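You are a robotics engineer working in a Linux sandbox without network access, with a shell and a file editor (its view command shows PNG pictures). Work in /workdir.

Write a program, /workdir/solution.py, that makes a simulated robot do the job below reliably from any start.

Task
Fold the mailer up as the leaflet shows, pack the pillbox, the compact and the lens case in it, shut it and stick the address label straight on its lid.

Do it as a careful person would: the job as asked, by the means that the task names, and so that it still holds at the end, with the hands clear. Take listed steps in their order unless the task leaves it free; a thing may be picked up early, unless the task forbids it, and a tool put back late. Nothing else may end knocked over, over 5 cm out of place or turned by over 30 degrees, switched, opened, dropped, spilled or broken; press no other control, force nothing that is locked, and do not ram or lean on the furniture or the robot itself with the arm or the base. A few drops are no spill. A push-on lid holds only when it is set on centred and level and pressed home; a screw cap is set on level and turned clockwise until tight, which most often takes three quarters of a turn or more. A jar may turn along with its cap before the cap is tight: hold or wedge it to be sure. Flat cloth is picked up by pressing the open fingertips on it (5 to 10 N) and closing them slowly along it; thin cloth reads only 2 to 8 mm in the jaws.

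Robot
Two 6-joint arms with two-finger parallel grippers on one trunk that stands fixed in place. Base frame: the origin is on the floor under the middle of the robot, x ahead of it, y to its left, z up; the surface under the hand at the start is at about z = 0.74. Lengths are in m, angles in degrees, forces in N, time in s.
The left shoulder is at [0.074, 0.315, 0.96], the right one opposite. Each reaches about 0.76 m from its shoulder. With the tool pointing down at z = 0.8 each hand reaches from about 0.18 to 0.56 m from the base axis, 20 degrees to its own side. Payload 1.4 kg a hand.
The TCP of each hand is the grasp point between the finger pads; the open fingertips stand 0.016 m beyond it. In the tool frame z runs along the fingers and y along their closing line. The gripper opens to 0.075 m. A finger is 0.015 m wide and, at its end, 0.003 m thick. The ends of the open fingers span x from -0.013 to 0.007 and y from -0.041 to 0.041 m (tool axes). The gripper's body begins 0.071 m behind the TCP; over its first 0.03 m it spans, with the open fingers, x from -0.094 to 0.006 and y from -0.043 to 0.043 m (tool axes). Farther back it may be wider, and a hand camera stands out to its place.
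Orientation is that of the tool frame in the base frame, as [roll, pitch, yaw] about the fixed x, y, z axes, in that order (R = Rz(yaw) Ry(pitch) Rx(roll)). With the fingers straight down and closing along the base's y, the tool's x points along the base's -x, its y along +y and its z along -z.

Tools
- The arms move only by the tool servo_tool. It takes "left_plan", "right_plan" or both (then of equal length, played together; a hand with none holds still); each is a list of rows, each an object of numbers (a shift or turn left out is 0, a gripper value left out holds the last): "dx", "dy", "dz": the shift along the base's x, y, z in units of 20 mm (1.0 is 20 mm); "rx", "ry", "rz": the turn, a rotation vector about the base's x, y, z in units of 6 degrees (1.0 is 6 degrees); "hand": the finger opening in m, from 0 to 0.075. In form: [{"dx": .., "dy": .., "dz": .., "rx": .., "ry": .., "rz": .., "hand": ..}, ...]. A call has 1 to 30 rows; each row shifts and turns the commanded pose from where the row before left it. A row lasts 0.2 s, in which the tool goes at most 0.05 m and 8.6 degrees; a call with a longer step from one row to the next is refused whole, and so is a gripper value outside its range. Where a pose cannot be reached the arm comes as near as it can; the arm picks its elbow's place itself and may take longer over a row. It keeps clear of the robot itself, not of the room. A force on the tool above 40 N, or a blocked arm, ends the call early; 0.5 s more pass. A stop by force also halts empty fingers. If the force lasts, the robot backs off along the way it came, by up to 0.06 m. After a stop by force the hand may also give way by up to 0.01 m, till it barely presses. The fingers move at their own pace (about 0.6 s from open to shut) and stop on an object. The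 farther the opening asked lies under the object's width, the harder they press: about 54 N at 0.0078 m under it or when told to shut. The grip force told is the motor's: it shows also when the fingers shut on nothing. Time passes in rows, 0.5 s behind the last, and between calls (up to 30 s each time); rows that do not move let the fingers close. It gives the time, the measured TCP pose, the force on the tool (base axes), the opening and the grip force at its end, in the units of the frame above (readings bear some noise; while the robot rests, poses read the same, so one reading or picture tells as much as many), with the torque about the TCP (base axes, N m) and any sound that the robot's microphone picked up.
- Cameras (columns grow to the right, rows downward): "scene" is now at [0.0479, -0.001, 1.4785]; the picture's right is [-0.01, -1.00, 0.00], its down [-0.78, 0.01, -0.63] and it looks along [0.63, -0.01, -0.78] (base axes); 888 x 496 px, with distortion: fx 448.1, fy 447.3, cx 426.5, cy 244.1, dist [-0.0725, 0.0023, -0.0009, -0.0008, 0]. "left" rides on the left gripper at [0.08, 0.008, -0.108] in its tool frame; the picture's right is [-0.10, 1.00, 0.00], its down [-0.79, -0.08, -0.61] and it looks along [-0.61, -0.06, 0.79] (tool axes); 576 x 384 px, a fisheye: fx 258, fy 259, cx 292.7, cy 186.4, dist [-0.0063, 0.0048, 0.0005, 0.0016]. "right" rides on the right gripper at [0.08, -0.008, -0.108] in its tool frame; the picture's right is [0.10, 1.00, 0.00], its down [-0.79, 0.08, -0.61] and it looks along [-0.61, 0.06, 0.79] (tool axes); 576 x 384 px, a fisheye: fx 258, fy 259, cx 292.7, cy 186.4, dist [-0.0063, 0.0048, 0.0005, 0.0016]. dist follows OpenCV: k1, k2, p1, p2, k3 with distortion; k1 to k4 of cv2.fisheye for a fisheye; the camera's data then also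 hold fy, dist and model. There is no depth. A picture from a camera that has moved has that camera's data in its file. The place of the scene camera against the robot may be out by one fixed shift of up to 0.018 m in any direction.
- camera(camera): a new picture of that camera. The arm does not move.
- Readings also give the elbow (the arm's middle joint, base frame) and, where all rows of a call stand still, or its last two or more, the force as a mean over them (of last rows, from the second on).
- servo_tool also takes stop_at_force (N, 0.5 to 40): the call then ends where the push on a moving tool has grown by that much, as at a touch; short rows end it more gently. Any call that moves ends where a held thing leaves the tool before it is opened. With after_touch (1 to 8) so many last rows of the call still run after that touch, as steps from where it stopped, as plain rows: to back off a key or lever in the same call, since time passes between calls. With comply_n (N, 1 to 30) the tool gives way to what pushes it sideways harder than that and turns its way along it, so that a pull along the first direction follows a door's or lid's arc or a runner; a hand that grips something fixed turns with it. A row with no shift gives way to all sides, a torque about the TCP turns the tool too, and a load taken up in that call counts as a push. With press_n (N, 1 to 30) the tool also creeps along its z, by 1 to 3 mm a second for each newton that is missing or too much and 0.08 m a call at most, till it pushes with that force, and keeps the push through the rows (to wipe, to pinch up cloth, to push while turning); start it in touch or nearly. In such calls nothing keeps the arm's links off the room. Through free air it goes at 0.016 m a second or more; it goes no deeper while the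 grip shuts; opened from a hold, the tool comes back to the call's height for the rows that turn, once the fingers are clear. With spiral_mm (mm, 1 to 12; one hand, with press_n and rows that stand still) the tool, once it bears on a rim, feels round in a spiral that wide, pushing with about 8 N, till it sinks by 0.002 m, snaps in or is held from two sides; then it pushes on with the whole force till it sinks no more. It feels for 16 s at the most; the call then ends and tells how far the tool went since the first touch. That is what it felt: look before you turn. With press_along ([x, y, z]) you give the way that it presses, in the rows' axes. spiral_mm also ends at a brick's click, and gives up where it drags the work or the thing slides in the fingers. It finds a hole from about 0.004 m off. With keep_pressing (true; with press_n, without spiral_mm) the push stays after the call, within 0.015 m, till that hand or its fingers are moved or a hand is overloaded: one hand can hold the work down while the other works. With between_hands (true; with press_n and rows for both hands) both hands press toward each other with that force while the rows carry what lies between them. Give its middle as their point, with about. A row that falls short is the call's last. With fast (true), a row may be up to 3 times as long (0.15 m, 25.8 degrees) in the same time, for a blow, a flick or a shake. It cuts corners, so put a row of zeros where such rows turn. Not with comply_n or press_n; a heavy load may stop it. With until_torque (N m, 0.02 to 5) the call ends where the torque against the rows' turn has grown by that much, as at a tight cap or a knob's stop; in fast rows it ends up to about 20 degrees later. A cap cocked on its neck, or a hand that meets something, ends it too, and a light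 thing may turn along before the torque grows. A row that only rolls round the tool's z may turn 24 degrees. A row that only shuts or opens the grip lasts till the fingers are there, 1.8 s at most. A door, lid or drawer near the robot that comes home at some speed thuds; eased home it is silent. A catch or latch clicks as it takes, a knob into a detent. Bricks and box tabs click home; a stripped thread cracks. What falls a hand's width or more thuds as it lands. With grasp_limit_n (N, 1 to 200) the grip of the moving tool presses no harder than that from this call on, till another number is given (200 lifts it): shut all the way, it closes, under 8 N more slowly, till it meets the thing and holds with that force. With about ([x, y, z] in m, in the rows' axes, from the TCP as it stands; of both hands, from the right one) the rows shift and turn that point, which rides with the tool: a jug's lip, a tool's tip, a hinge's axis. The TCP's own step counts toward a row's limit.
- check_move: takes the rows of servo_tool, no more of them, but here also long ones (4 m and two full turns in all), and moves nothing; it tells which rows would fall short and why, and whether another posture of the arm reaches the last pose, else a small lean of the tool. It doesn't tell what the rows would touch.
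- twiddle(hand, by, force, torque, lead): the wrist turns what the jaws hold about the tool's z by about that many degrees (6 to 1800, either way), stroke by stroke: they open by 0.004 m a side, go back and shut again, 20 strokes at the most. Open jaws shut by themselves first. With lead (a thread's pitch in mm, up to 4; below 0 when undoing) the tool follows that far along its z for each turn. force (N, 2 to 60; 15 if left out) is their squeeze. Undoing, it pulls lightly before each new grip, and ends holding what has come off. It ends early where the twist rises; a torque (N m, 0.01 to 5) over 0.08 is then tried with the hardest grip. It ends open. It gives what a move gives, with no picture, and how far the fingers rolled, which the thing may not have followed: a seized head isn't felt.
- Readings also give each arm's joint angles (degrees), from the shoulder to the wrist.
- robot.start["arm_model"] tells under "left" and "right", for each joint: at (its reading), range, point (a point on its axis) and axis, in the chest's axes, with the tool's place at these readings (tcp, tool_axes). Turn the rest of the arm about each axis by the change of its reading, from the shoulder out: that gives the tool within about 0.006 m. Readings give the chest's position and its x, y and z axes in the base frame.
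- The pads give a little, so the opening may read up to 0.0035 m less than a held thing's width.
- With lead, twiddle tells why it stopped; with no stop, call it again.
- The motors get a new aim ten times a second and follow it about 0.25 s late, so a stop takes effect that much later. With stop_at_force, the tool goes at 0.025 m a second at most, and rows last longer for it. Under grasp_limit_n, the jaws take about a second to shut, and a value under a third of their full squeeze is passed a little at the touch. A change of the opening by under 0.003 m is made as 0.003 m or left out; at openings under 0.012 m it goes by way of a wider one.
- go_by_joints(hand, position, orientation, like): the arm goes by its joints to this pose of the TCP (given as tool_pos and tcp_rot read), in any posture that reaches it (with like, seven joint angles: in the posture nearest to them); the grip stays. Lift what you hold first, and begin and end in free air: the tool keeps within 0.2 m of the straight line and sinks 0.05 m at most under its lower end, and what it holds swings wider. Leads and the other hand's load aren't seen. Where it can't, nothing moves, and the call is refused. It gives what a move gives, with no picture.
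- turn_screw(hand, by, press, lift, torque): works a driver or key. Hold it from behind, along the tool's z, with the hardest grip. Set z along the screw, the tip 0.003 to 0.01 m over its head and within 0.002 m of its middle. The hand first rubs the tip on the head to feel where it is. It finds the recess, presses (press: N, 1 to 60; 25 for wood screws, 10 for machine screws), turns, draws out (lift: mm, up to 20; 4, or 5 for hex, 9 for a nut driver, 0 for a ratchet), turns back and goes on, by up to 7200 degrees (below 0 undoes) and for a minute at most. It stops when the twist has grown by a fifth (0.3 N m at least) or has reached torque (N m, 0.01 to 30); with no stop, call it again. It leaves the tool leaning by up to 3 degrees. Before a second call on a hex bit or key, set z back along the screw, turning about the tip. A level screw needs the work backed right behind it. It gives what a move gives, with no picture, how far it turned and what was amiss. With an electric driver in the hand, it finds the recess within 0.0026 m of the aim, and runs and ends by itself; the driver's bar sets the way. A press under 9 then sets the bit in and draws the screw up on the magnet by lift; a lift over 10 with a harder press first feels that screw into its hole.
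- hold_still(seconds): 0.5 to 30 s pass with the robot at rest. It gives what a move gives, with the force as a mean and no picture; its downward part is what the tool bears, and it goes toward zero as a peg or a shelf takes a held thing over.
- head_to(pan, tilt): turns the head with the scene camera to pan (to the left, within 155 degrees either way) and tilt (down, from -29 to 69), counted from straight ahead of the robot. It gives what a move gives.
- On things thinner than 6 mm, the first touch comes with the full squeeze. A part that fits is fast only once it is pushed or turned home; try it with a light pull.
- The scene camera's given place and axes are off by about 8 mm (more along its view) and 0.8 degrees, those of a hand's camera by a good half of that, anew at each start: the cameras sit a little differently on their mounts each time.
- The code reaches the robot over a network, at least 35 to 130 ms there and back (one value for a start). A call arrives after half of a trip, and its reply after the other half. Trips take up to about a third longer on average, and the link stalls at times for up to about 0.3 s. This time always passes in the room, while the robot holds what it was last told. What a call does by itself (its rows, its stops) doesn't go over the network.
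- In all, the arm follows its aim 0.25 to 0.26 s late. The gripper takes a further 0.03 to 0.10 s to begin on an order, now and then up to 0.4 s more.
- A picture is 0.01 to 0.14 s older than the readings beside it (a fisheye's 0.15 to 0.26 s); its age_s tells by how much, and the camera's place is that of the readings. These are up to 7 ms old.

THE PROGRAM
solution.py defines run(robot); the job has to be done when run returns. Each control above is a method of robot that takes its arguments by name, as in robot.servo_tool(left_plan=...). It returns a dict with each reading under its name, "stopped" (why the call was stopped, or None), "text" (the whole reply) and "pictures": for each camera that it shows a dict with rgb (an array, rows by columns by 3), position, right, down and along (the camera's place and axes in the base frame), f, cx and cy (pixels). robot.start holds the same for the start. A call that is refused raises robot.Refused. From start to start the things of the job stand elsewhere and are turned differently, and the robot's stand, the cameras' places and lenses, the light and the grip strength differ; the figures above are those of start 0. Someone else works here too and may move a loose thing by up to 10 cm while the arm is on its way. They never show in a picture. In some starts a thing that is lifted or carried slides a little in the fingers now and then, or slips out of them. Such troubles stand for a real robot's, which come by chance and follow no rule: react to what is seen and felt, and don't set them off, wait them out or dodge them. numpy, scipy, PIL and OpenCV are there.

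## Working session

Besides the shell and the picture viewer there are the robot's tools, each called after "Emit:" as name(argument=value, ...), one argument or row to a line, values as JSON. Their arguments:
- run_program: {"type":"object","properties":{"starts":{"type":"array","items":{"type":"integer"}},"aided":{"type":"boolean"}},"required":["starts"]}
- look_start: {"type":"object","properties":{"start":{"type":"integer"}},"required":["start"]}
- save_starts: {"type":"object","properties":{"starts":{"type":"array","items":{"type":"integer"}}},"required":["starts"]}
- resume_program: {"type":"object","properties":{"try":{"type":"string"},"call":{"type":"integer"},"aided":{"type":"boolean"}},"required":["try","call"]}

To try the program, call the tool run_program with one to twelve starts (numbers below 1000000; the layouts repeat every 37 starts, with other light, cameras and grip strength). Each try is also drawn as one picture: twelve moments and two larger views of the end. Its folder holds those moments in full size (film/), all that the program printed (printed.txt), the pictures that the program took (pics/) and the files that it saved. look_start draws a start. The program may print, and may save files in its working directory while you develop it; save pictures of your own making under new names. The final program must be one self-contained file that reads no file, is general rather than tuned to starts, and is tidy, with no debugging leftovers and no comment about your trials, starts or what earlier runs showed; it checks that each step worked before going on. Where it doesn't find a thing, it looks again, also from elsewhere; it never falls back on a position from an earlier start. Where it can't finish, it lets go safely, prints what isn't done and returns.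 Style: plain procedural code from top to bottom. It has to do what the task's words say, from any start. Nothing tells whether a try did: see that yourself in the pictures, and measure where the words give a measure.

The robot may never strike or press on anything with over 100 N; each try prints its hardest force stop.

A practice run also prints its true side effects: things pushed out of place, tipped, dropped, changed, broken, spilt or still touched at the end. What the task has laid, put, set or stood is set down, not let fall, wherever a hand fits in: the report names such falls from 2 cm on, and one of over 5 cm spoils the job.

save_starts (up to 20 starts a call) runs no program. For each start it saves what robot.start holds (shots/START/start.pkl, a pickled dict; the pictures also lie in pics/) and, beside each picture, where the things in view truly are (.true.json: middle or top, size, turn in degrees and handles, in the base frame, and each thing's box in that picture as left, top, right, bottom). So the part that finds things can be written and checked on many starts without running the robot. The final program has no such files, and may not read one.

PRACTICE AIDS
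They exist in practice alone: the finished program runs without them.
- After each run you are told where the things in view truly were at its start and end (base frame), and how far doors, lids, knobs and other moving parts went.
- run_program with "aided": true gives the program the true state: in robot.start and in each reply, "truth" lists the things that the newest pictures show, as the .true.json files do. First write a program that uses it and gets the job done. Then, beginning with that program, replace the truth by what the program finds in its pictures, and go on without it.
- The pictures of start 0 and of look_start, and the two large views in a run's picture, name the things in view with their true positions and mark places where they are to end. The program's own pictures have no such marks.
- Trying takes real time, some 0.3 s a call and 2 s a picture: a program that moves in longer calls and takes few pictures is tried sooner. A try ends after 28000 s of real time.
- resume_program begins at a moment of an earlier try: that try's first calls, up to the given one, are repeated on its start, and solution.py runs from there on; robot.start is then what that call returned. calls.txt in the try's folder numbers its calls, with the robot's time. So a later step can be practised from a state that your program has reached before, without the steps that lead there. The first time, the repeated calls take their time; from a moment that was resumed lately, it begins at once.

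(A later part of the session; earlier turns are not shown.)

Emit:
run_program(
  starts=[1225,1227,0,1,2,3,5,6,8,9],
  aided=true,
)

```text
start 1225: the program ran to its end; ended at 1182 s after 732 calls; force stops 0; side effects: none; picture: runs/135_start1225/film.png
truly, at the start (base frame, m): mailer middle [0.459, -0.221, 0.741], turned -63.0 degrees; pillbox middle [0.509, 0.158, 0.759], turned 139.0 degrees; mailer inside top [0.463, -0.219, 0.743], turned -63.0 degrees; compact middle [0.561, 0.219, 0.758], turned 139.0 degrees; lens case middle [0.614, 0.279, 0.758], turned 139.0 degrees; address label middle [0.47, -0.498, 0.815], turned -108.0 degrees; mailer left front ear middle [0.332, -0.163, 0.741], turned to -0.0 degrees (shut 90.0, open 0.0); mailer left outer wall middle [0.404, -0.114, 0.741], turned to -0.0 degrees (shut 90.0, open 0.0); mailer left wall top middle [0.388, -0.083, 0.741], turned to 0.0 degrees (shut 90.0, open 0.0); mailer left inner wall middle [0.372, -0.053, 0.741], turned to 0.0 degrees (shut 90.0, open 0.0); mailer front wall middle [0.382, -0.261, 0.741], turned to 0.0 degrees (shut 90.0, open 0.0); mailer left back ear middle [0.485, -0.083, 0.741], turned to 0.0 degrees (shut 90.0, open 0.0); mailer back wall middle [0.538, -0.18, 0.741], turned to -0.0 degrees (shut 90.0, open 0.0); mailer right front ear middle [0.433, -0.358, 0.741], turned to -0.0 degrees (shut 90.0, open 0.0); mailer right outer wall middle [0.515, -0.327, 0.741], turned to -0.0 degrees (shut 90.0, open 0.0); mailer left lid wing middle [0.568, -0.051, 0.741], turned to 0.0 degrees (shut 90.0, open 0.0)
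truly, at the end (base frame, m): mailer middle [0.434, -0.07, 0.741], turned -88.0 degrees; address label middle [0.47, -0.498, 0.815], turned -108.0 degrees; label feeder middle [0.506, -0.51, 0.777], turned -108.0 degrees; mailer right wall top middle [0.437, -0.155, 0.805], turned to 86.3 degrees (shut 90.0, open 0.0); mailer right outer wall middle [0.437, -0.158, 0.773], turned to 89.6 degrees (shut 90.0, open 0.0); mailer right inner wall middle [0.437, -0.151, 0.774], turned to 93.1 degrees (shut 90.0, open 0.0); mailer right lid wing middle [0.437, -0.145, 0.78], turned to 94.6 degrees (shut 90.0, open 0.0); mailer lid middle [0.434, -0.069, 0.803], turned to 90.5 degrees (shut 90.0, open 0.0); mailer tuck flap middle [0.38, -0.071, 0.774], turned to 89.2 degrees (shut 90.0, open 0.0); mailer front wall middle [0.377, -0.072, 0.773], turned to 89.4 degrees (shut 90.0, open 0.0)
truly, parts that move: mailer left front ear turns from 90 (shut) to 0 (open) degrees: -0 at the start, -76.4 to 168.6 on the way, 89.5 at the end; mailer left outer wall turns from 90 (shut) to 0 (open) degrees: -0 at the start, -2.4 to 90.5 on the way, 89.6 at the end; mailer left wall top turns from 90 (shut) to 0 (open) degrees: 0 at the start, -2.6 to 88.1 on the way, 87 at the end; mailer left inner wall turns from 90 (shut) to 0 (open) degrees: 0 at the start, -0.2 to 139.3 on the way, 92.3 at the end; mailer front wall turns from 90 (shut) to 0 (open) degrees: 0 at the start, -40.5 to 160.5 on the way, 89.4 at the end; mailer left back ear turns from 90 (shut) to 0 (open) degrees: 0 at the start, -0.1 to 157.7 on the way, 90.1 at the end; mailer back wall turns from 90 (shut) to 0 (open) degrees: -0 at the start, -0.1 to 137.6 on the way, 90.9 at the end; mailer right front ear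 turns from 90 (shut) to 0 (open) degrees: -0 at the start, -76.4 to 167.9 on the way, 89.5 at the end

start 1227: the program ran to its end; ended at 1146 s after 720 calls; force stops 1, the hardest at 40 N; side effects: none; picture: runs/135_start1227/film.png
truly, at the start (base frame, m): mailer middle [0.439, 0.063, 0.741], turned -96.0 degrees; pillbox middle [0.456, 0.541, 0.759], turned -14.0 degrees; mailer inside top [0.443, 0.063, 0.743], turned -96.0 degrees; compact middle [0.438, 0.464, 0.758], turned -14.0 degrees; lens case middle [0.419, 0.386, 0.758], turned -14.0 degrees; address label middle [0.539, -0.284, 0.815], turned -123.0 degrees; mailer right front ear middle [0.341, -0.037, 0.741], turned to -0.0 degrees (shut 90.0, open 0.0); mailer front wall middle [0.352, 0.072, 0.741], turned to -0.0 degrees (shut 90.0, open 0.0); mailer right outer wall middle [0.426, -0.056, 0.741], turned to -0.0 degrees (shut 90.0, open 0.0); mailer left front ear middle [0.365, 0.182, 0.741], turned to -0.0 degrees (shut 90.0, open 0.0); mailer right wall top middle [0.423, -0.091, 0.741], turned to 0.0 degrees (shut 90.0, open 0.0); mailer right inner wall middle [0.419, -0.125, 0.741], turned to 0.0 degrees (shut 90.0, open 0.0); mailer left outer wall middle [0.452, 0.182, 0.741], turned to -0.0 degrees (shut 90.0, open 0.0); mailer right back ear middle [0.514, -0.056, 0.741], turned to 0.0 degrees (shut 90.0, open 0.0); mailer back wall middle [0.527, 0.054, 0.741], turned to -0.0 degrees (shut 90.0, open 0.0); mailer left wall top middle [0.456, 0.217, 0.741], turned to 0.0 degrees (shut 90.0, open 0.0)
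truly, at the end (base frame, m): address label middle [0.539, -0.284, 0.815], turned -123.0 degrees; lost property board middle [0.436, 0.459, 0.745], turned -14.0 degrees; mailer left wall top middle [0.419, 0.154, 0.805], turned to 87.4 degrees (shut 90.0, open 0.0); mailer left outer wall middle [0.419, 0.157, 0.773], turned to 89.6 degrees (shut 90.0, open 0.0); mailer left lid wing middle [0.419, 0.145, 0.782], turned to 92.8 degrees (shut 90.0, open 0.0); mailer left inner wall middle [0.42, 0.15, 0.774], turned to 91.9 degrees (shut 90.0, open 0.0); label feeder middle [0.571, -0.305, 0.777], turned -123.0 degrees; mailer lid middle [0.422, 0.069, 0.806], turned to 87.9 degrees (shut 90.0, open 0.0); mailer tuck flap middle [0.368, 0.068, 0.779], turned to 91.7 degrees (shut 90.0, open 0.0); mailer front wall middle [0.365, 0.067, 0.773], turned to 89.4 degrees (shut 90.0, open 0.0)
truly, parts that move: mailer right front ear turns from 90 (shut) to 0 (open) degrees: -0 at the start, -76.5 to 165.6 on the way, 89.5 at the end; mailer front wall turns from 90 (shut) to 0 (open) degrees: -0 at the start, -39.9 to 160.6 on the way, 89.4 at the end; mailer right outer wall turns from 90 (shut) to 0 (open) degrees: -0 at the start, -1.5 to 90.5 on the way, 89.6 at the end; mailer left front ear turns from 90 (shut) to 0 (open) degrees: -0 at the start, -76.5 to 163.7 on the way, 89.5 at the end; mailer right wall top turns from 90 (shut) to 0 (open) degrees: 0 at the start, -3 to 89.1 on the way, 86.2 at the end; mailer right inner wall turns from 90 (shut) to 0 (open) degrees: 0 at the start, -0.1 to 133.8 on the way, 93.1 at the end; mailer left outer wall turns from 90 (shut) to 0 (open) degrees: -0 at the start, -1.6 to 90.5 on the way, 89.6 at the end; mailer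 right back ear turns from 90 (shut) to 0 (open) degrees: 0 at the start, -0.1 to 161.3 on the way, 89.5 at the end

start 0: the program ran to its end; ended at 1434 s after 873 calls; force stops 0; side effects: none; picture: runs/135_start0/film.png
truly, at the start (base frame, m): mailer middle [0.463, 0.016, 0.741], turned -89.0 degrees; pillbox middle [0.403, 0.433, 0.759], turned 62.0 degrees; mailer inside top [0.467, 0.016, 0.743], turned -89.0 degrees; compact middle [0.474, 0.395, 0.758], turned 62.0 degrees; lens case middle [0.544, 0.357, 0.758], turned 62.0 degrees; address label middle [0.436, -0.342, 0.815], turned -82.0 degrees; label feeder middle [0.474, -0.336, 0.777], turned -82.0 degrees; mailer right inner wall middle [0.466, -0.173, 0.741], turned to 0.0 degrees (shut 90.0, open 0.0); mailer right wall top middle [0.465, -0.139, 0.741], turned to 0.0 degrees (shut 90.0, open 0.0); mailer right front ear middle [0.378, -0.095, 0.741], turned to -0.0 degrees (shut 90.0, open 0.0); lost property board middle [0.478, 0.392, 0.745], turned 62.0 degrees; mailer right outer wall middle [0.465, -0.104, 0.741], turned to -0.0 degrees (shut 90.0, open 0.0)
truly, at the end (base frame, m): mailer middle [0.398, 0.027, 0.741], turned -99.0 degrees; pillbox middle [0.436, 0.019, 0.752], turned -99.0 degrees; mailer inside top [0.402, 0.026, 0.743], turned -99.0 degrees; compact middle [0.395, 0.055, 0.751], turned 65.0 degrees; lens case middle [0.378, -0.005, 0.751], turned -98.0 degrees; address label middle [0.436, -0.342, 0.815], turned -82.0 degrees; label feeder middle [0.474, -0.336, 0.777], turned -82.0 degrees; lost property board middle [0.478, 0.392, 0.745], turned 62.0 degrees; mailer left lid wing middle [0.421, 0.099, 0.844], turned to 96.3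 degrees (shut 90.0, open 0.0); mailer left wall top middle [0.411, 0.111, 0.805], turned to 86.6 degrees (shut 90.0, open 0.0); mailer left front ear middle [0.379, 0.116, 0.772], turned to 89.5 degrees (shut 90.0, open 0.0); mailer tuck flap middle [0.382, 0.029, 0.89], turned to 91.3 degrees (shut 90.0, open 0.0); mailer left outer wall middle [0.411, 0.114, 0.773], turned to 89.6 degrees (shut 90.0, open 0.0); mailer left inner wall middle [0.41, 0.107, 0.774], turned to 92.7 degrees (shut 90.0, open 0.0); mailer right lid wing middle [0.398, -0.05, 0.844], turned to 92.6 degrees (shut 90.0, open 0.0); mailer right wall top middle [0.385, -0.057, 0.805], turned to 84.9 degrees (shut 90.0, open 0.0)
truly, parts that move: mailer right inner wall turns from 90 (shut) to 0 (open) degrees: 0 at the start, -0.1 to 137.7 on the way, 94.5 at the end; mailer right wall top turns from 90 (shut) to 0 (open) degrees: 0 at the start, -2.9 to 87.7 on the way, 84.9 at the end; mailer right front ear turns from 90 (shut) to 0 (open) degrees: -0 at the start, -75.6 to 166.4 on the way, 90 at the end; mailer right outer wall turns from 90 (shut) to 0 (open) degrees: -0 at the start, -1.9 to 90.5 on the way, 89.6 at the end; mailer left inner wall turns from 90 (shut) to 0 (open) degrees: 0 at the start, 0 to 136.3 on the way, 92.7 at the end; mailer left wall top turns from 90 (shut) to 0 (open) degrees: 0 at the start, -3.1 to 87.8 on the way, 86.6 at the end; mailer left front ear turns from 90 (shut) to 0 (open) degrees: -0 at the start, -75.6 to 165.5 on the way, 89.5 at the end; mailer left outer wall turns from 90 (shut) to 0 (open) degrees: -0 at the start, -2 to 90.5 on the way, 89.6 at the end
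Stopped at shutting the lid: the tuck flap was missed.
Not done: shutting the lid, sticking the label on.

start 1: the program ran to its end; ended at 1231 s after 760 calls; force stops 0; side effects: none; picture: runs/135_start1/film.png
truly, at the start (base frame, m): mailer middle [0.467, -0.1, 0.741], turned -35.0 degrees; pillbox middle [0.566, 0.264, 0.759], turned -82.0 degrees; mailer inside top [0.47, -0.097, 0.743], turned -35.0 degrees; compact middle [0.486, 0.253, 0.758], turned -82.0 degrees; lens case middle [0.407, 0.241, 0.758], turned -82.0 degrees; address label middle [0.466, -0.494, 0.815], turned -92.0 degrees; mailer left front ear middle [0.328, -0.109, 0.741], turned to -0.0 degrees (shut 90.0, open 0.0); mailer left inner wall middle [0.312, 0.007, 0.741], turned to 0.0 degrees (shut 90.0, open 0.0); mailer left wall top middle [0.34, -0.012, 0.741], turned to 0.0 degrees (shut 90.0, open 0.0); mailer front wall middle [0.418, -0.172, 0.741], turned to 0.0 degrees (shut 90.0, open 0.0); mailer left outer wall middle [0.369, -0.032, 0.741], turned to -0.0 degrees (shut 90.0, open 0.0); mailer left back ear middle [0.426, 0.033, 0.741], turned to 0.0 degrees (shut 90.0, open 0.0); mailer left lid wing middle [0.484, 0.101, 0.741], turned to 0.0 degrees (shut 90.0, open 0.0); lost property board middle [0.481, 0.252, 0.745], turned -82.0 degrees; mailer right front ear middle [0.509, -0.234, 0.741], turned to -0.0 degrees (shut 90.0, open 0.0); mailer back wall middle [0.517, -0.028, 0.741], turned to -0.0 degrees (shut 90.0, open 0.0)
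truly, at the end (base frame, m): address label middle [0.466, -0.494, 0.815], turned -92.0 degrees; mailer right wall top middle [0.4, -0.156, 0.805], turned to 85.8 degrees (shut 90.0, open 0.0); label feeder middle [0.504, -0.495, 0.777], turned -92.0 degrees; mailer right outer wall middle [0.4, -0.16, 0.773], turned to 89.6 degrees (shut 90.0, open 0.0); mailer right inner wall middle [0.401, -0.153, 0.774], turned to 93.5 degrees (shut 90.0, open 0.0); lost property board middle [0.481, 0.252, 0.745], turned -82.0 degrees; mailer lid middle [0.406, -0.071, 0.802], turned to 91.5 degrees (shut 90.0, open 0.0); mailer front wall middle [0.349, -0.068, 0.773], turned to 89.4 degrees (shut 90.0, open 0.0)
truly, parts that move: mailer left front ear turns from 90 (shut) to 0 (open) degrees: -0 at the start, -75 to 170 on the way, 89.5 at the end; mailer left inner wall turns from 90 (shut) to 0 (open) degrees: 0 at the start, 0 to 139.6 on the way, 92.4 at the end; mailer left wall top turns from 90 (shut) to 0 (open) degrees: 0 at the start, -2.8 to 88.1 on the way, 87 at the end; mailer front wall turns from 90 (shut) to 0 (open) degrees: 0 at the start, -43.1 to 160.1 on the way, 89.4 at the end; mailer left outer wall turns from 90 (shut) to 0 (open) degrees: -0 at the start, -2.7 to 90.5 on the way, 89.6 at the end; mailer left back ear turns from 90 (shut) to 0 (open) degrees: 0 at the start, -0.2 to 156.2 on the way, 90.1 at the end; mailer left lid wing turns from 90 (shut) to 0 (open) degrees: 0 at the start, -0.8 to 168.3 on the way, 94.7 at the end; mailer right front ear turns from 90 (shut) to 0 (open) degrees: -0 at the start, -75 to 171 on the way, 89.5 at the end

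start 2: the program ran to its end; ended at 1406 s after 858 calls; force stops 0; side effects: none; picture: runs/135_start2/film.png
truly, at the start (base frame, m): mailer middle [0.443, 0.011, 0.741], turned -142.0 degrees; pillbox middle [0.622, 0.494, 0.759], turned 12.0 degrees; mailer inside top [0.445, 0.008, 0.743], turned -142.0 degrees; compact middle [0.638, 0.416, 0.758], turned 12.0 degrees; lens case middle [0.654, 0.337, 0.758], turned 12.0 degrees; address label middle [0.476, -0.362, 0.815], turned -75.0 degrees; label feeder middle [0.513, -0.352, 0.777], turned -75.0 degrees; mailer right lid wing middle [0.472, -0.188, 0.741], turned to 0.0 degrees (shut 90.0, open 0.0); mailer right inner wall middle [0.294, -0.106, 0.741], turned to 0.0 degrees (shut 90.0, open 0.0); mailer right back ear middle [0.41, -0.125, 0.741], turned to 0.0 degrees (shut 90.0, open 0.0); mailer right wall top middle [0.321, -0.084, 0.741], turned to 0.0 degrees (shut 90.0, open 0.0); mailer right outer wall middle [0.349, -0.063, 0.741], turned to -0.0 degrees (shut 90.0, open 0.0); mailer tuck flap middle [0.602, -0.191, 0.741], turned to -0.0 degrees (shut 90.0, open 0.0); mailer lid middle [0.551, -0.126, 0.741], turned to -0.0 degrees (shut 90.0, open 0.0)
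truly, at the end (base frame, m): mailer middle [0.382, 0.008, 0.741], turned -95.0 degrees; pillbox middle [0.42, 0.002, 0.752], turned -95.0 degrees; mailer inside top [0.386, 0.007, 0.743], turned -95.0 degrees; compact middle [0.379, 0.036, 0.751], turned 4.0 degrees; lens case middle [0.387, -0.027, 0.751], turned -95.0 degrees; address label middle [0.476, -0.362, 0.815], turned -75.0 degrees; label feeder middle [0.513, -0.352, 0.777], turned -75.0 degrees; mailer left lid wing middle [0.39, 0.083, 0.83], turned to 92.5 degrees (shut 90.0, open 0.0); mailer left wall top middle [0.389, 0.093, 0.805], turned to 86.4 degrees (shut 90.0, open 0.0); mailer right lid wing middle [0.377, -0.068, 0.83], turned to 93.1 degrees (shut 90.0, open 0.0); mailer left front ear middle [0.357, 0.095, 0.772], turned to 89.5 degrees (shut 90.0, open 0.0); mailer right wall top middle [0.375, -0.077, 0.805], turned to 86.4 degrees (shut 90.0, open 0.0); mailer left outer wall middle [0.389, 0.096, 0.773], turned to 89.6 degrees (shut 90.0, open 0.0); mailer left inner wall middle [0.389, 0.089, 0.774], turned to 92.9 degrees (shut 90.0, open 0.0); mailer tuck flap middle [0.344, 0.011, 0.867], turned to 90.9 degrees (shut 90.0, open 0.0); mailer right outer wall middle [0.375, -0.081, 0.773], turned to 89.6 degrees (shut 90.0, open 0.0)
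truly, parts that move: mailer right lid wing turns from 90 (shut) to 0 (open) degrees: 0 at the start, -0.5 to 164.8 on the way, 93.1 at the end; mailer right inner wall turns from 90 (shut) to 0 (open) degrees: 0 at the start, 0 to 131.6 on the way, 92.9 at the end; mailer right back ear turns from 90 (shut) to 0 (open) degrees: 0 at the start, -0.1 to 162.7 on the way, 89.5 at the end; mailer right wall top turns from 90 (shut) to 0 (open) degrees: 0 at the start, -2.9 to 88.8 on the way, 86.4 at the end; mailer right outer wall turns from 90 (shut) to 0 (open) degrees: -0 at the start, -1.6 to 90.5 on the way, 89.6 at the end; mailer tuck flap turns from 90 (shut) to 0 (open) degrees: -0 at the start, -1.2 to 154.5 on the way, 90.9 at the end; mailer lid turns from 90 (shut) to 0 (open) degrees: -0 at the start, -1.4 to 84.4 on the way, 41.7 at the end; mailer left front ear turns from 90 (shut) to 0 (open) degrees: -0 at the start, -76.8 to 169.5 on the way, 89.5 at the end
Stopped at shutting the lid: the tuck flap was missed.
Not done: shutting the lid, sticking the label on.

start 3: the program ran to its end; ended at 1150 s after 700 calls; force stops 0; side effects: none; picture: runs/135_start3/film.png
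truly, at the start (base frame, m): mailer middle [0.438, 0.052, 0.741], turned -97.0 degrees; pillbox middle [0.44, 0.349, 0.759], turned 78.0 degrees; mailer inside top [0.442, 0.051, 0.743], turned -97.0 degrees; compact middle [0.518, 0.333, 0.758], turned 78.0 degrees; lens case middle [0.596, 0.316, 0.758], turned 78.0 degrees; address label middle [0.429, -0.335, 0.815], turned -115.0 degrees; label feeder middle [0.464, -0.35, 0.777], turned -115.0 degrees; mailer right inner wall middle [0.416, -0.136, 0.741], turned to 0.0 degrees (shut 90.0, open 0.0); mailer right wall top middle [0.42, -0.102, 0.741], turned to 0.0 degrees (shut 90.0, open 0.0); mailer right outer wall middle [0.424, -0.068, 0.741], turned to -0.0 degrees (shut 90.0, open 0.0)
truly, at the end (base frame, m): address label middle [0.429, -0.335, 0.815], turned -115.0 degrees; label feeder middle [0.464, -0.35, 0.777], turned -115.0 degrees; lost property board middle [0.523, 0.332, 0.745], turned 78.0 degrees; mailer left wall top middle [0.432, 0.098, 0.805], turned to 87.1 degrees (shut 90.0, open 0.0); mailer right wall top middle [0.431, -0.072, 0.805], turned to 85.9 degrees (shut 90.0, open 0.0); mailer left outer wall middle [0.432, 0.101, 0.773], turned to 89.6 degrees (shut 90.0, open 0.0); mailer right outer wall middle [0.431, -0.076, 0.773], turned to 89.6 degrees (shut 90.0, open 0.0); mailer left inner wall middle [0.432, 0.094, 0.774], turned to 92.2 degrees (shut 90.0, open 0.0); mailer right inner wall middle [0.431, -0.069, 0.774], turned to 93.4 degrees (shut 90.0, open 0.0)
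truly, parts that move: mailer right inner wall turns from 90 (shut) to 0 (open) degrees: 0 at the start, 0 to 128.7 on the way, 93.4 at the end; mailer right wall top turns from 90 (shut) to 0 (open) degrees: 0 at the start, -2.6 to 88.4 on the way, 85.9 at the end; mailer right outer wall turns from 90 (shut) to 0 (open) degrees: -0 at the start, -1.9 to 90.4 on the way, 89.6 at the end; mailer left inner wall turns from 90 (shut) to 0 (open) degrees: 0 at the start, 0 to 134.9 on the way, 92.2 at the end; mailer left front ear turns from 90 (shut) to 0 (open) degrees: -0 at the start, -74.1 to 165 on the way, 89.5 at the end; mailer left wall top turns from 90 (shut) to 0 (open) degrees: 0 at the start, -3.2 to 88.2 on the way, 87.1 at the end; mailer left outer wall turns from 90 (shut) to 0 (open) degrees: -0 at the start, -1.9 to 90.5 on the way, 89.6 at the end; mailer front wall turns from 90 (shut) to 0 (open) degrees: 0 at the start, -39.9 to 159.9 on the way, 89.4 at the end

start 5: the program ran to its end; ended at 1410 s after 847 calls; force stops 0; side effects: none; picture: runs/135_start5/film.png
truly, at the start (base frame, m): mailer middle [0.413, -0.009, 0.741], turned -66.0 degrees; pillbox middle [0.539, 0.242, 0.759], turned -146.0 degrees; mailer inside top [0.417, -0.008, 0.743], turned -66.0 degrees; compact middle [0.494, 0.308, 0.758], turned -146.0 degrees; lens case middle [0.45, 0.375, 0.758], turned -146.0 degrees; address label middle [0.376, -0.458, 0.815], turned -82.0 degrees; mailer front wall middle [0.333, -0.044, 0.741], turned to 0.0 degrees (shut 90.0, open 0.0); mailer right front ear middle [0.378, -0.145, 0.741], turned to -0.0 degrees (shut 90.0, open 0.0); mailer right outer wall middle [0.461, -0.119, 0.741],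 turned to -0.0 degrees (shut 90.0, open 0.0); mailer right wall top middle [0.475, -0.151, 0.741], turned to 0.0 degrees (shut 90.0, open 0.0); mailer left front ear middle [0.29, 0.057, 0.741], turned to -0.0 degrees (shut 90.0, open 0.0); mailer right inner wall middle [0.489, -0.183, 0.741], turned to 0.0 degrees (shut 90.0, open 0.0); mailer left outer wall middle [0.365, 0.101, 0.741], turned to -0.0 degrees (shut 90.0, open 0.0); mailer right back ear middle [0.537, -0.075, 0.741], turned to 0.0 degrees (shut 90.0, open 0.0); mailer back wall middle [0.494, 0.026, 0.741], turned to -0.0 degrees (shut 90.0, open 0.0); mailer left wall top middle [0.351, 0.133, 0.741], turned to 0.0 degrees (shut 90.0, open 0.0)
truly, at the end (base frame, m): mailer middle [0.391, -0.006, 0.741], turned -96.0 degrees; pillbox middle [0.43, -0.013, 0.752], turned 84.0 degrees; mailer inside top [0.395, -0.006, 0.743], turned -96.0 degrees; compact middle [0.389, 0.024, 0.751], turned -143.0 degrees; lens case middle [0.395, -0.04, 0.751], turned 84.0 degrees; address label middle [0.376, -0.458, 0.815], turned -82.0 degrees; label feeder middle [0.414, -0.452, 0.777], turned -82.0 degrees; lost property board middle [0.492, 0.313, 0.745], turned -146.0 degrees; mailer right lid wing middle [0.385, -0.08, 0.83], turned to 96.0 degrees (shut 90.0, open 0.0); mailer right wall top middle [0.382, -0.091, 0.805], turned to 88.7 degrees (shut 90.0, open 0.0); mailer right outer wall middle [0.382, -0.094, 0.773], turned to 89.6 degrees (shut 90.0, open 0.0); mailer right inner wall middle [0.383, -0.087, 0.774], turned to 90.7 degrees (shut 90.0, open 0.0); mailer left lid wing middle [0.401, 0.069, 0.83], turned to 92.6 degrees (shut 90.0, open 0.0); mailer left wall top middle [0.401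, 0.079, 0.805], turned to 86.5 degrees (shut 90.0, open 0.0); mailer tuck flap middle [0.353, -0.002, 0.867], turned to 90.4 degrees (shut 90.0, open 0.0); mailer left front ear middle [0.369, 0.082, 0.772], turned to 89.5 degrees (shut 90.0, open 0.0)
truly, parts that move: mailer front wall turns from 90 (shut) to 0 (open) degrees: 0 at the start, -39.9 to 160 on the way, 89.6 at the end; mailer right front ear turns from 90 (shut) to 0 (open) degrees: -0 at the start, -74.5 to 168.3 on the way, 89.9 at the end; mailer right outer wall turns from 90 (shut) to 0 (open) degrees: -0 at the start, -2 to 90.5 on the way, 89.6 at the end; mailer right wall top turns from 90 (shut) to 0 (open) degrees: 0 at the start, -3 to 91.3 on the way, 88.7 at the end; mailer left front ear turns from 90 (shut) to 0 (open) degrees: -0 at the start, -74.5 to 165.8 on the way, 89.5 at the end; mailer right inner wall turns from 90 (shut) to 0 (open) degrees: 0 at the start, -0.2 to 132.4 on the way, 90.7 at the end; mailer left outer wall turns from 90 (shut) to 0 (open) degrees: -0 at the start, -1.9 to 90.5 on the way, 89.6 at the end; mailer right back ear turns from 90 (shut) to 0 (open) degrees: 0 at the start, -0.4 to 161.8 on the way, 89.5 at the end
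Stopped at shutting the lid: the tuck flap was missed.
Not done: shutting the lid, sticking the label on.

start 6: the program ran to its end; ended at 1219 s after 760 calls; force stops 0; side effects: none; picture: runs/135_start6/film.png
truly, at the start (base frame, m): mailer middle [0.439, 0.063, 0.741], turned -96.0 degrees; pillbox middle [0.456, 0.541, 0.759], turned -14.0 degrees; mailer inside top [0.443, 0.063, 0.743], turned -96.0 degrees; compact middle [0.438, 0.464, 0.758], turned -14.0 degrees; lens case middle [0.419, 0.386, 0.758], turned -14.0 degrees; address label middle [0.539, -0.284, 0.815], turned -123.0 degrees; mailer right front ear middle [0.341, -0.037, 0.741], turned to -0.0 degrees (shut 90.0, open 0.0); mailer front wall middle [0.352, 0.072, 0.741], turned to -0.0 degrees (shut 90.0, open 0.0); mailer right outer wall middle [0.426, -0.056, 0.741], turned to -0.0 degrees (shut 90.0, open 0.0); mailer right wall top middle [0.423, -0.091, 0.741], turned to 0.0 degrees (shut 90.0, open 0.0); mailer right inner wall middle [0.419, -0.125, 0.741], turned to 0.0 degrees (shut 90.0, open 0.0); mailer left front ear middle [0.365, 0.182, 0.741], turned to -0.0 degrees (shut 90.0, open 0.0); mailer right back ear middle [0.514, -0.056, 0.741], turned to 0.0 degrees (shut 90.0, open 0.0); mailer left outer wall middle [0.452, 0.182, 0.741], turned to -0.0 degrees (shut 90.0, open 0.0); mailer back wall middle [0.527, 0.054, 0.741], turned to -0.0 degrees (shut 90.0, open 0.0); lost property board middle [0.436, 0.459, 0.745], turned -14.0 degrees
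truly, at the end (base frame, m): mailer middle [0.417, 0.064, 0.741], turned -94.0 degrees; address label middle [0.539, -0.284, 0.815], turned -123.0 degrees; lost property board middle [0.436, 0.459, 0.745], turned -14.0 degrees; mailer left wall top middle [0.423, 0.149, 0.805], turned to 87.0 degrees (shut 90.0, open 0.0); label feeder middle [0.571, -0.305, 0.777], turned -123.0 degrees; mailer left outer wall middle [0.424, 0.153, 0.773], turned to 89.6 degrees (shut 90.0, open 0.0); mailer left lid wing middle [0.423, 0.139, 0.78], turned to 94.7 degrees (shut 90.0, open 0.0); mailer left inner wall middle [0.423, 0.146, 0.774], turned to 92.3 degrees (shut 90.0, open 0.0); mailer lid middle [0.418, 0.064, 0.803], turned to 90.4 degrees (shut 90.0, open 0.0); mailer tuck flap middle [0.364, 0.068, 0.774], turned to 89.2 degrees (shut 90.0, open 0.0); mailer front wall middle [0.361, 0.068, 0.773], turned to 89.4 degrees (shut 90.0, open 0.0)
truly, parts that move: mailer right front ear turns from 90 (shut) to 0 (open) degrees: -0 at the start, -29.2 to 168.5 on the way, 89.5 at the end; mailer front wall turns from 90 (shut) to 0 (open) degrees: -0 at the start, -39.5 to 147.5 on the way, 89.4 at the end; mailer right outer wall turns from 90 (shut) to 0 (open) degrees: -0 at the start, -1.9 to 90.4 on the way, 89.6 at the end; mailer right wall top turns from 90 (shut) to 0 (open) degrees: 0 at the start, -3 to 86.9 on the way, 84.5 at the end; mailer right inner wall turns from 90 (shut) to 0 (open) degrees: 0 at the start, -0.2 to 124.1 on the way, 94.8 at the end; mailer left front ear turns from 90 (shut) to 0 (open) degrees: -0 at the start, -29.2 to 160.8 on the way, 89.5 at the end; mailer right back ear turns from 90 (shut) to 0 (open) degrees: 0 at the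 start, 0 to 163.9 on the way, 89.5 at the end; mailer left outer wall turns from 90 (shut) to 0 (open) degrees: -0 at the start, -2 to 90.5 on the way, 89.6 at the end

start 8: the program ran to its end; ended at 1397 s after 844 calls; force stops 0; side effects: none; picture: runs/135_start8/film.png
truly, at the start (base frame, m): mailer middle [0.451, 0.025, 0.741], turned -104.0 degrees; pillbox middle [0.613, 0.478, 0.759], turned 16.0 degrees; mailer inside top [0.455, 0.024, 0.743], turned -104.0 degrees; compact middle [0.635, 0.401, 0.758], turned 16.0 degrees; lens case middle [0.657, 0.324, 0.758], turned 16.0 degrees; address label middle [0.535, -0.304, 0.815], turned -102.0 degrees; mailer right front ear middle [0.34, -0.061, 0.741], turned to -0.0 degrees (shut 90.0, open 0.0); mailer front wall middle [0.366, 0.046, 0.741], turned to 0.0 degrees (shut 90.0, open 0.0); mailer right outer wall middle [0.421, -0.092, 0.741], turned to -0.0 degrees (shut 90.0, open 0.0); mailer right wall top middle [0.413, -0.125, 0.741], turned to 0.0 degrees (shut 90.0, open 0.0); mailer right inner wall middle [0.405, -0.159, 0.741], turned to 0.0 degrees (shut 90.0, open 0.0); mailer left front ear middle [0.394, 0.153, 0.741], turned to -0.0 degrees (shut 90.0, open 0.0); mailer right back ear middle [0.508, -0.103, 0.741], turned to 0.0 degrees (shut 90.0, open 0.0); mailer back wall middle [0.536, 0.003, 0.741], turned to -0.0 degrees (shut 90.0, open 0.0); mailer left outer wall middle [0.48, 0.141, 0.741], turned to -0.0 degrees (shut 90.0, open 0.0); mailer left wall top middle [0.489, 0.175, 0.741], turned to 0.0 degrees (shut 90.0, open 0.0)
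truly, at the end (base frame, m): mailer middle [0.367, 0.055, 0.741], turned -92.0 degrees; pillbox middle [0.404, 0.053, 0.752], turned -94.0 degrees; mailer inside top [0.371, 0.055, 0.743], turned -92.0 degrees; compact middle [0.358, 0.085, 0.751], turned 26.0 degrees; lens case middle [0.35, 0.025, 0.751], turned -92.0 degrees; address label middle [0.535, -0.304, 0.815], turned -102.0 degrees; mailer left lid wing middle [0.379, 0.129, 0.843], turned to 95.1 degrees (shut 90.0, open 0.0); mailer left wall top middle [0.37, 0.14, 0.805], turned to 86.7 degrees (shut 90.0, open 0.0); mailer tuck flap middle [0.348, 0.055, 0.888], turned to 91.6 degrees (shut 90.0, open 0.0); mailer left outer wall middle [0.37, 0.143, 0.773], turned to 89.6 degrees (shut 90.0, open 0.0); mailer left inner wall middle [0.37, 0.136, 0.774], turned to 92.6 degrees (shut 90.0, open 0.0); label feeder middle [0.572, -0.311, 0.777], turned -102.0 degrees; mailer lid middle [0.398, 0.054, 0.853], turned to 26.8 degrees (shut 90.0, open 0.0); mailer right lid wing middle [0.375, -0.022, 0.843], turned to 92.2 degrees (shut 90.0, open 0.0); mailer right wall top middle [0.365, -0.03, 0.805], turned to 85.5 degrees (shut 90.0, open 0.0); mailer front wall middle [0.311, 0.057, 0.773], turned to 89.6 degrees (shut 90.0, open 0.0)
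truly, parts that move: mailer right front ear turns from 90 (shut) to 0 (open) degrees: -0 at the start, -27.9 to 166.9 on the way, 89.5 at the end; mailer front wall turns from 90 (shut) to 0 (open) degrees: 0 at the start, -39.4 to 147.1 on the way, 89.6 at the end; mailer right outer wall turns from 90 (shut) to 0 (open) degrees: -0 at the start, -1.9 to 90.5 on the way, 89.6 at the end; mailer right wall top turns from 90 (shut) to 0 (open) degrees: 0 at the start, -2.9 to 87.8 on the way, 85.5 at the end; mailer right inner wall turns from 90 (shut) to 0 (open) degrees: 0 at the start, -0.1 to 124.5 on the way, 93.9 at the end; mailer left front ear turns from 90 (shut) to 0 (open) degrees: -0 at the start, -27.9 to 166.9 on the way, 89.6 at the end; mailer right back ear turns from 90 (shut) to 0 (open) degrees: 0 at the start, -0.1 to 161.7 on the way, 89.5 at the end; mailer back wall turns from 90 (shut) to 0 (open) degrees: -0 at the start, -0.1 to 114.9 on the way, 90.6 at the end
Stopped at shutting the lid: the tuck flap was missed.
Not done: shutting the lid, sticking the label on.

start 9: the program ran to its end; ended at 1468 s after 892 calls; force stops 0; side effects: none; picture: runs/135_start9/film.png
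truly, at the start (base frame, m): mailer middle [0.4, -0.105, 0.741], turned -96.0 degrees; pillbox middle [0.618, 0.364, 0.759], turned -34.0 degrees; mailer inside top [0.404, -0.106, 0.743], turned -96.0 degrees; compact middle [0.574, 0.298, 0.758], turned -34.0 degrees; lens case middle [0.529, 0.231, 0.758], turned -34.0 degrees; address label middle [0.395, -0.475, 0.815], turned -82.0 degrees; mailer front wall middle [0.313, -0.096, 0.741], turned to 0.0 degrees (shut 90.0, open 0.0); mailer right front ear middle [0.302, -0.205, 0.741], turned to -0.0 degrees (shut 90.0, open 0.0); mailer right outer wall middle [0.387, -0.225, 0.741], turned to -0.0 degrees (shut 90.0, open 0.0); mailer left front ear middle [0.325, 0.013, 0.741], turned to -0.0 degrees (shut 90.0, open 0.0); mailer right wall top middle [0.383, -0.259, 0.741], turned to 0.0 degrees (shut 90.0, open 0.0); mailer left outer wall middle [0.413, 0.014, 0.741], turned to -0.0 degrees (shut 90.0, open 0.0); mailer back wall middle [0.487, -0.115, 0.741], turned to -0.0 degrees (shut 90.0, open 0.0); mailer right inner wall middle [0.379, -0.293, 0.741], turned to 0.0 degrees (shut 90.0, open 0.0); mailer right back ear middle [0.474, -0.224, 0.741], turned to 0.0 degrees (shut 90.0, open 0.0); mailer left wall top middle [0.416, 0.049, 0.741], turned to 0.0 degrees (shut 90.0, open 0.0)
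truly, at the end (base frame, m): mailer middle [0.395, -0.021, 0.741], turned -91.0 degrees; pillbox middle [0.433, -0.039, 0.752], turned -91.0 degrees; mailer inside top [0.399, -0.021, 0.743], turned -91.0 degrees; compact middle [0.39, 0.005, 0.751], turned -57.0 degrees; lens case middle [0.402, -0.065, 0.751], turned -91.0 degrees; address label middle [0.395, -0.475, 0.815], turned -82.0 degrees; label feeder middle [0.432, -0.47, 0.777], turned -82.0 degrees; mailer right lid wing middle [0.395, -0.096, 0.829], turned to 95.7 degrees (shut 90.0, open 0.0); mailer right wall top middle [0.393, -0.107, 0.805], turned to 84.9 degrees (shut 90.0, open 0.0); mailer right outer wall middle [0.393, -0.11, 0.773], turned to 89.6 degrees (shut 90.0, open 0.0); mailer right inner wall middle [0.393, -0.103, 0.774], turned to 94.5 degrees (shut 90.0, open 0.0); mailer tuck flap middle [0.356, -0.021, 0.866], turned to 90.9 degrees (shut 90.0, open 0.0); lost property board middle [0.571, 0.294, 0.745], turned -34.0 degrees; mailer left lid wing middle [0.398, 0.053, 0.829], turned to 95.4 degrees (shut 90.0, open 0.0); mailer lid middle [0.413, -0.022, 0.845], turned to 42.2 degrees (shut 90.0, open 0.0); mailer left wall top middle [0.397, 0.064, 0.805], turned to 86.8 degrees (shut 90.0, open 0.0)
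truly, parts that move: mailer front wall turns from 90 (shut) to 0 (open) degrees: 0 at the start, -39.4 to 160 on the way, 89.6 at the end; mailer right front ear turns from 90 (shut) to 0 (open) degrees: -0 at the start, -74.5 to 172 on the way, 90 at the end; mailer right outer wall turns from 90 (shut) to 0 (open) degrees: -0 at the start, -2 to 90.4 on the way, 89.6 at the end; mailer left front ear turns from 90 (shut) to 0 (open) degrees: -0 at the start, -74.5 to 164 on the way, 89.5 at the end; mailer right wall top turns from 90 (shut) to 0 (open) degrees: 0 at the start, -3 to 87.9 on the way, 84.9 at the end; mailer left outer wall turns from 90 (shut) to 0 (open) degrees: -0 at the start, -1.9 to 90.5 on the way, 89.6 at the end; mailer back wall turns from 90 (shut) to 0 (open) degrees: -0 at the start, -0.2 to 116.8 on the way, 90.6 at the end; mailer right inner wall turns from 90 (shut) to 0 (open) degrees: 0 at the start, -0.3 to 131.6 on the way, 94.5 at the end
Stopped at shutting the lid: the tuck flap was missed.
Not done: shutting the lid, sticking the label on.
```

```bash
cd /workdir && for n in 1 6 0 2; do echo == $n; sed -n '/sabotage/,$p' runs/135_start$n/log.txt | grep "TROUBLE\|look\|REACH\|round\|has flap\|bent back\|clamped\|sabot\|put back\|eased" | sed -E 's/ rot \[[^]]*\]//' | cut -c1-150 | head -13; done; for n in 1225 1227; do grep -h ">>.* \(swing\|in [0-9]\|bend\)\|look.*tuck=" runs/135_start$n/log.txt | tail -15| sed -E 's/\[None.*//' | cut -c1-200; done
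```

```text
== 1
727/1182 sabotage 2
756/1222 >> 157 eased right at [-50.6 -12.9 151.3] off [0.4 1.1 3.7] Fz -5.5 g 0.06 0.1 [91.5, 88.1, None]
758/1226 look 158 q 0.52 0.52 err [-3.9  1.3] -0 lid=88(92) tuck=91(88)
== 6
727/1170 sabotage 2
756/1210 >> 155 eased right at [-49.5 -13.2 152.6] off [1.5 0.8 5. ] Fz -5.2 g 0.0603 0.1 [90.4, 89.2, None]
758/1214 look 156 q 0.56 0.56 err [-2.5  0.2] -1 lid=89(90) tuck=91(89)
== 0
717/1189 sabotage 1
748/1235 >> 156 eased right at [-56.3 -11.6 150.7] off [-5.3  2.5  3.1] Fz -4.1 g 0.0595 0.1 [34.4, 91.4, 94.9]
750/1239 look 157 q 0.47 0.23 err [0.  0.1] -0 lid=35() tuck=94(91)
750/1239 TROUBLE the lid does not stay shut
764/1256 look 159 q 0.48 err [ 0.7 -0. ] -1 lid=35() tuck=94(91)
774/1278 >> 160 round left at [-25.2  18.5 159.5] off [-1.8 -0.3 -3. ] Fz 0.8 g 0.075 0.1 [34.3, 91.3, 94.9]
776/1280 clamped the tuck flap 0.0 41.3
776/1280 TROUBLE the tuck flap was missed
790/1301 look 162 q 0.34 err [13.2 -2. ] 0 lid=35() tuck=82(91)
801/1320 >> 163 round right at [-22.8 -22.1 159.6] off [-0.6 -3.2 -3.9] Fz -0.3 g 0.075 0.0 [28.9, 99.7, 94.9]
803/1323 clamped the tuck flap 0.0 41.7
803/1323 TROUBLE the tuck flap was missed
817/1344 look 165 q 0.39 err [23.  -3.6] 0 lid=35() tuck=82(91)
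== 2
699/1163 sabotage 3
730/1206 >> 154 eased right at [-49.3 -10.7 155.8] off [1.7 3.4 8.2] Fz -5.5 g 0.06 0.0 [44.7, 91.2, 92.7]
732/1211 look 155 q 0.59 0.58 err [ 0.1 -2.3] 0 lid=46() tuck=94()
732/1211 TROUBLE the lid does not stay shut
746/1228 look 157 q 0.59 err [ 0.1 -2.3] -0 lid=46() tuck=93()
759/1250 >> 158 round left at [-44.2  17.6 142.3] off [ 0.1 -1.2 -1.4] Fz 2.5 g 0.075 0.0 [44.7, 91.1, 92.6]
761/1253 clamped the tuck flap 0.0 37.8
761/1253 TROUBLE the tuck flap was missed
775/1273 look 160 q 0.58 err [ 0.6 -2.8] 0 lid=44() tuck=93()
787/1294 >> 161 round left at [-38.2  18.2 148.1] off [ 2.  -0.6  0.4] Fz 2.8 g 0.075 0.2 [42.3, 91.0, 92.6]
789/1297 clamped the tuck flap 0.0 40.8
789/1297 TROUBLE the tuck flap was missed
803/1317 look 163 q 0.59 err [ 0.6 -2.9] -0 lid=44() tuck=94(91)
688/1121 look 138 q 0.49 err [3.7 2.1] 0 lid=3(2) tuck=76(79)
697/1132 >> 140 bend 95 right at [ 31.4 -15.4 166.1] off [-13.3  -1.3  -7.5] rot [-0.1  3.3 -0.2] Fz 6.2 g 0.0563 0.5 [3.0, 99.3, 91.8]
699/1133 >> 141 bend 112 right at [ 35.1 -15.4 158. ] off [-8.9 -1.3 -4. ] rot [ 0.2  2.6 -0.3] Fz 6.3 g 0.0505 1.0 [1.2, 112.4, 91.8]
701/1134 >> 142 swing 2 120 right at [ 31.  -14.6 151.3] off [-7.1 -0.5 -6.4] rot [ 0.1  1.8 -0. ] Fz 3.6 g 0.0339 1.1 [5.9, 126.3, 91.8]
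703/1135 >> 143 swing 14 120 right at [ 18.9 -14.6 148.5] off [-1.9 -0.5 -1.3] rot [-0.7 -0.2  0.3] Fz 4.1 g 0.0339 2.4 [11.1, 122.7, 91.8]
705/1137 >> 144 swing 27 120 right at [ 11.9 -14.7 139.8] off [ 7.1 -0.7  3.9] rot [-0.  -1.7 -0.1] Fz 5.2 g 0.0339 2.2 [17.6, 127.4, 91.8]
707/1138 >> 145 swing 40 121 right at [  0.7 -14.6 126.6] off [ 8.  -0.5  7.5] rot [-0.  -2.   0.1] Fz 5.2 g 0.0339 2.0 [29.2, 131.8, 91.8]
709/1140 >> 146 swing 52 122 right at [-11.5 -14.1 110.8] off [5.7 0.  6.4] rot [ 0.2 -1.1 -0.1] Fz 3.9 g 0.0339 1.4 [43.6, 133.7, 91.8]
711/1142 >> 147 swing 62 122 right at [-19.5 -14.   97.3] off [4.8 0.1 4.8] rot [ 0.1 -0.8 -0.1] Fz 4.0 g 0.0342 3.1 [54.8, 133.9, 91.8]
713/1143 >> 148 swing 69 120 right at [-29.2 -13.8  76.5] off [ 0.7  0.3 -8. ] rot [-0.6  0.1 -0.2] Fz 8.2 g 0.0342 3.3 [72.8, 130.5, 91.8]
715/1145 >> 149 in 72 right at [-28.7 -14.2  84.1] off [ 6.  -0.1 -1.1] rot [-0.5 -1.2 -0.2] Fz 3.9 g 0.0345 4.3 [69.5, 128.8, 91.8]
717/1147 >> 150 in 75 right at [-33.  -14.4  82.5] off [ 6.2 -0.4 -2.8] rot [-0.5 -1.4 -0.1] Fz 4.0 g 0.0418 4.2 [73.2, 110.3, 91.8]
719/1148 >> 151 in 81 right at [-43.2 -16.   71.9] off [ 4.2 -1.9 -7.8] rot [-1.1 -0.9 -0. ] Fz 1.5 g 0.0551 1.2 [84.7, 94.6, 91.8]
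721/1149 >> 152 in 88 right at [-48.1 -17.3  64.3] off [ 2.8 -3.2 -6. ] rot [-1.1 -0.3 -0.1] Fz 10.3 g 0.0603 0.1 [91.2, 88.4, 91.8]
730/1177 look 154 q 0.56 0.56 err [-1.5  2.9] -0 lid=90(90) tuck=90(89)
677/1088 look 135 q 0.41 err [3.  0.3] -0 lid=3(2) tuck=72(76)
685/1097 >> 137 bend 95 right at [ 38.7 -18.6 179.6] off [-5.9 -4.5  6. ] rot [-0.4  1.2 -0.4] Fz 6.7 g 0.0554 0.3 [1.7, 84.8, 92.8]
687/1098 >> 138 bend 112 right at [ 38.1 -18.2 164.8] off [-5.8 -4.2  2.9] rot [-0.5  1.5 -0.5] Fz 4.5 g 0.0497 0.5 [1.0, 105.8, 92.8]
689/1099 >> 139 swing 2 120 right at [ 29.9 -17.3 148.7] off [-8.2 -3.2 -9. ] rot [-1.   1.8 -0.1] Fz 5.2 g 0.0336 0.4 [5.9, 127.9, 92.8]
691/1101 >> 140 swing 14 120 right at [ 18.8 -16.8 142.1] off [-2.  -2.8 -7.7] rot [-0.8  0.6  0.2] Fz 3.8 g 0.0341 2.3 [10.8, 129.4, 92.8]
693/1102 >> 141 swing 27 120 right at [ 10.2 -17.  131.8] off [ 5.4 -2.9 -4.2] rot [-0.4 -0.9 -0.2] Fz 6.0 g 0.0341 2.1 [19.2, 134.1, 92.8]
695/1103 >> 142 swing 40 121 right at [  1.7 -17.  123.8] off [ 9.  -3.   4.8] rot [-0.2 -1.3 -0.4] Fz 4.9 g 0.0341 1.9 [27.6, 135.4, 92.8]
697/1105 >> 143 swing 52 122 right at [-10.8 -16.6 109.5] off [ 6.4 -2.5  5.1] rot [ 0.1 -1.1 -0.9] Fz 3.9 g 0.0341 1.9 [41.9, 136.2, 92.8]
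699/1107 >> 144 swing 62 122 right at [-19.3 -16.3  96.8] off [ 5.  -2.2  4.3] rot [-0.1 -0.9 -0.9] Fz 2.5 g 0.0343 2.4 [53.2, 136.1, 92.8]
701/1108 >> 145 swing 69 120 right at [-28.5 -15.7  80.6] off [ 1.5 -1.6 -4. ] rot [-0.2 -0.3 -0.6] Fz 7.0 g 0.0343 3.6 [68.3, 133.3, 92.8]
703/1110 >> 146 in 72 right at [-29.9 -13.2  84.8] off [ 4.8  0.9 -0.3] rot [ 0.1 -1.8 -0.2] Fz 4.3 g 0.0346 5.4 [68.9, 130.8, 92.8]
705/1112 >> 147 in 75 right at [-37.8 -12.9  80.2] off [ 1.4  1.1 -5.2] rot [-0.3 -0.8  0.3] Fz 4.4 g 0.042 3.7 [76.9, 100.2, 92.8]
707/1113 >> 148 in 81 right at [-47.5 -14.4  72.8] off [-0.2 -0.3 -6.9] rot [-0.6 -0.1  0.3] Fz 3.7 g 0.0552 1.2 [85.2, 94.2, 92.8]
709/1114 >> 149 in 88 right at [-52.9 -16.6  64.5] off [-2.  -2.5 -5.8] rot [-0.6  0.8  0.3] Fz 12.1 g 0.06 0.1 [91.2, 88.4, 92.8]
718/1141 look 151 q 0.57 0.57 err [-1.5 -0.2] -0 lid=88(88) tuck=85(92)
```

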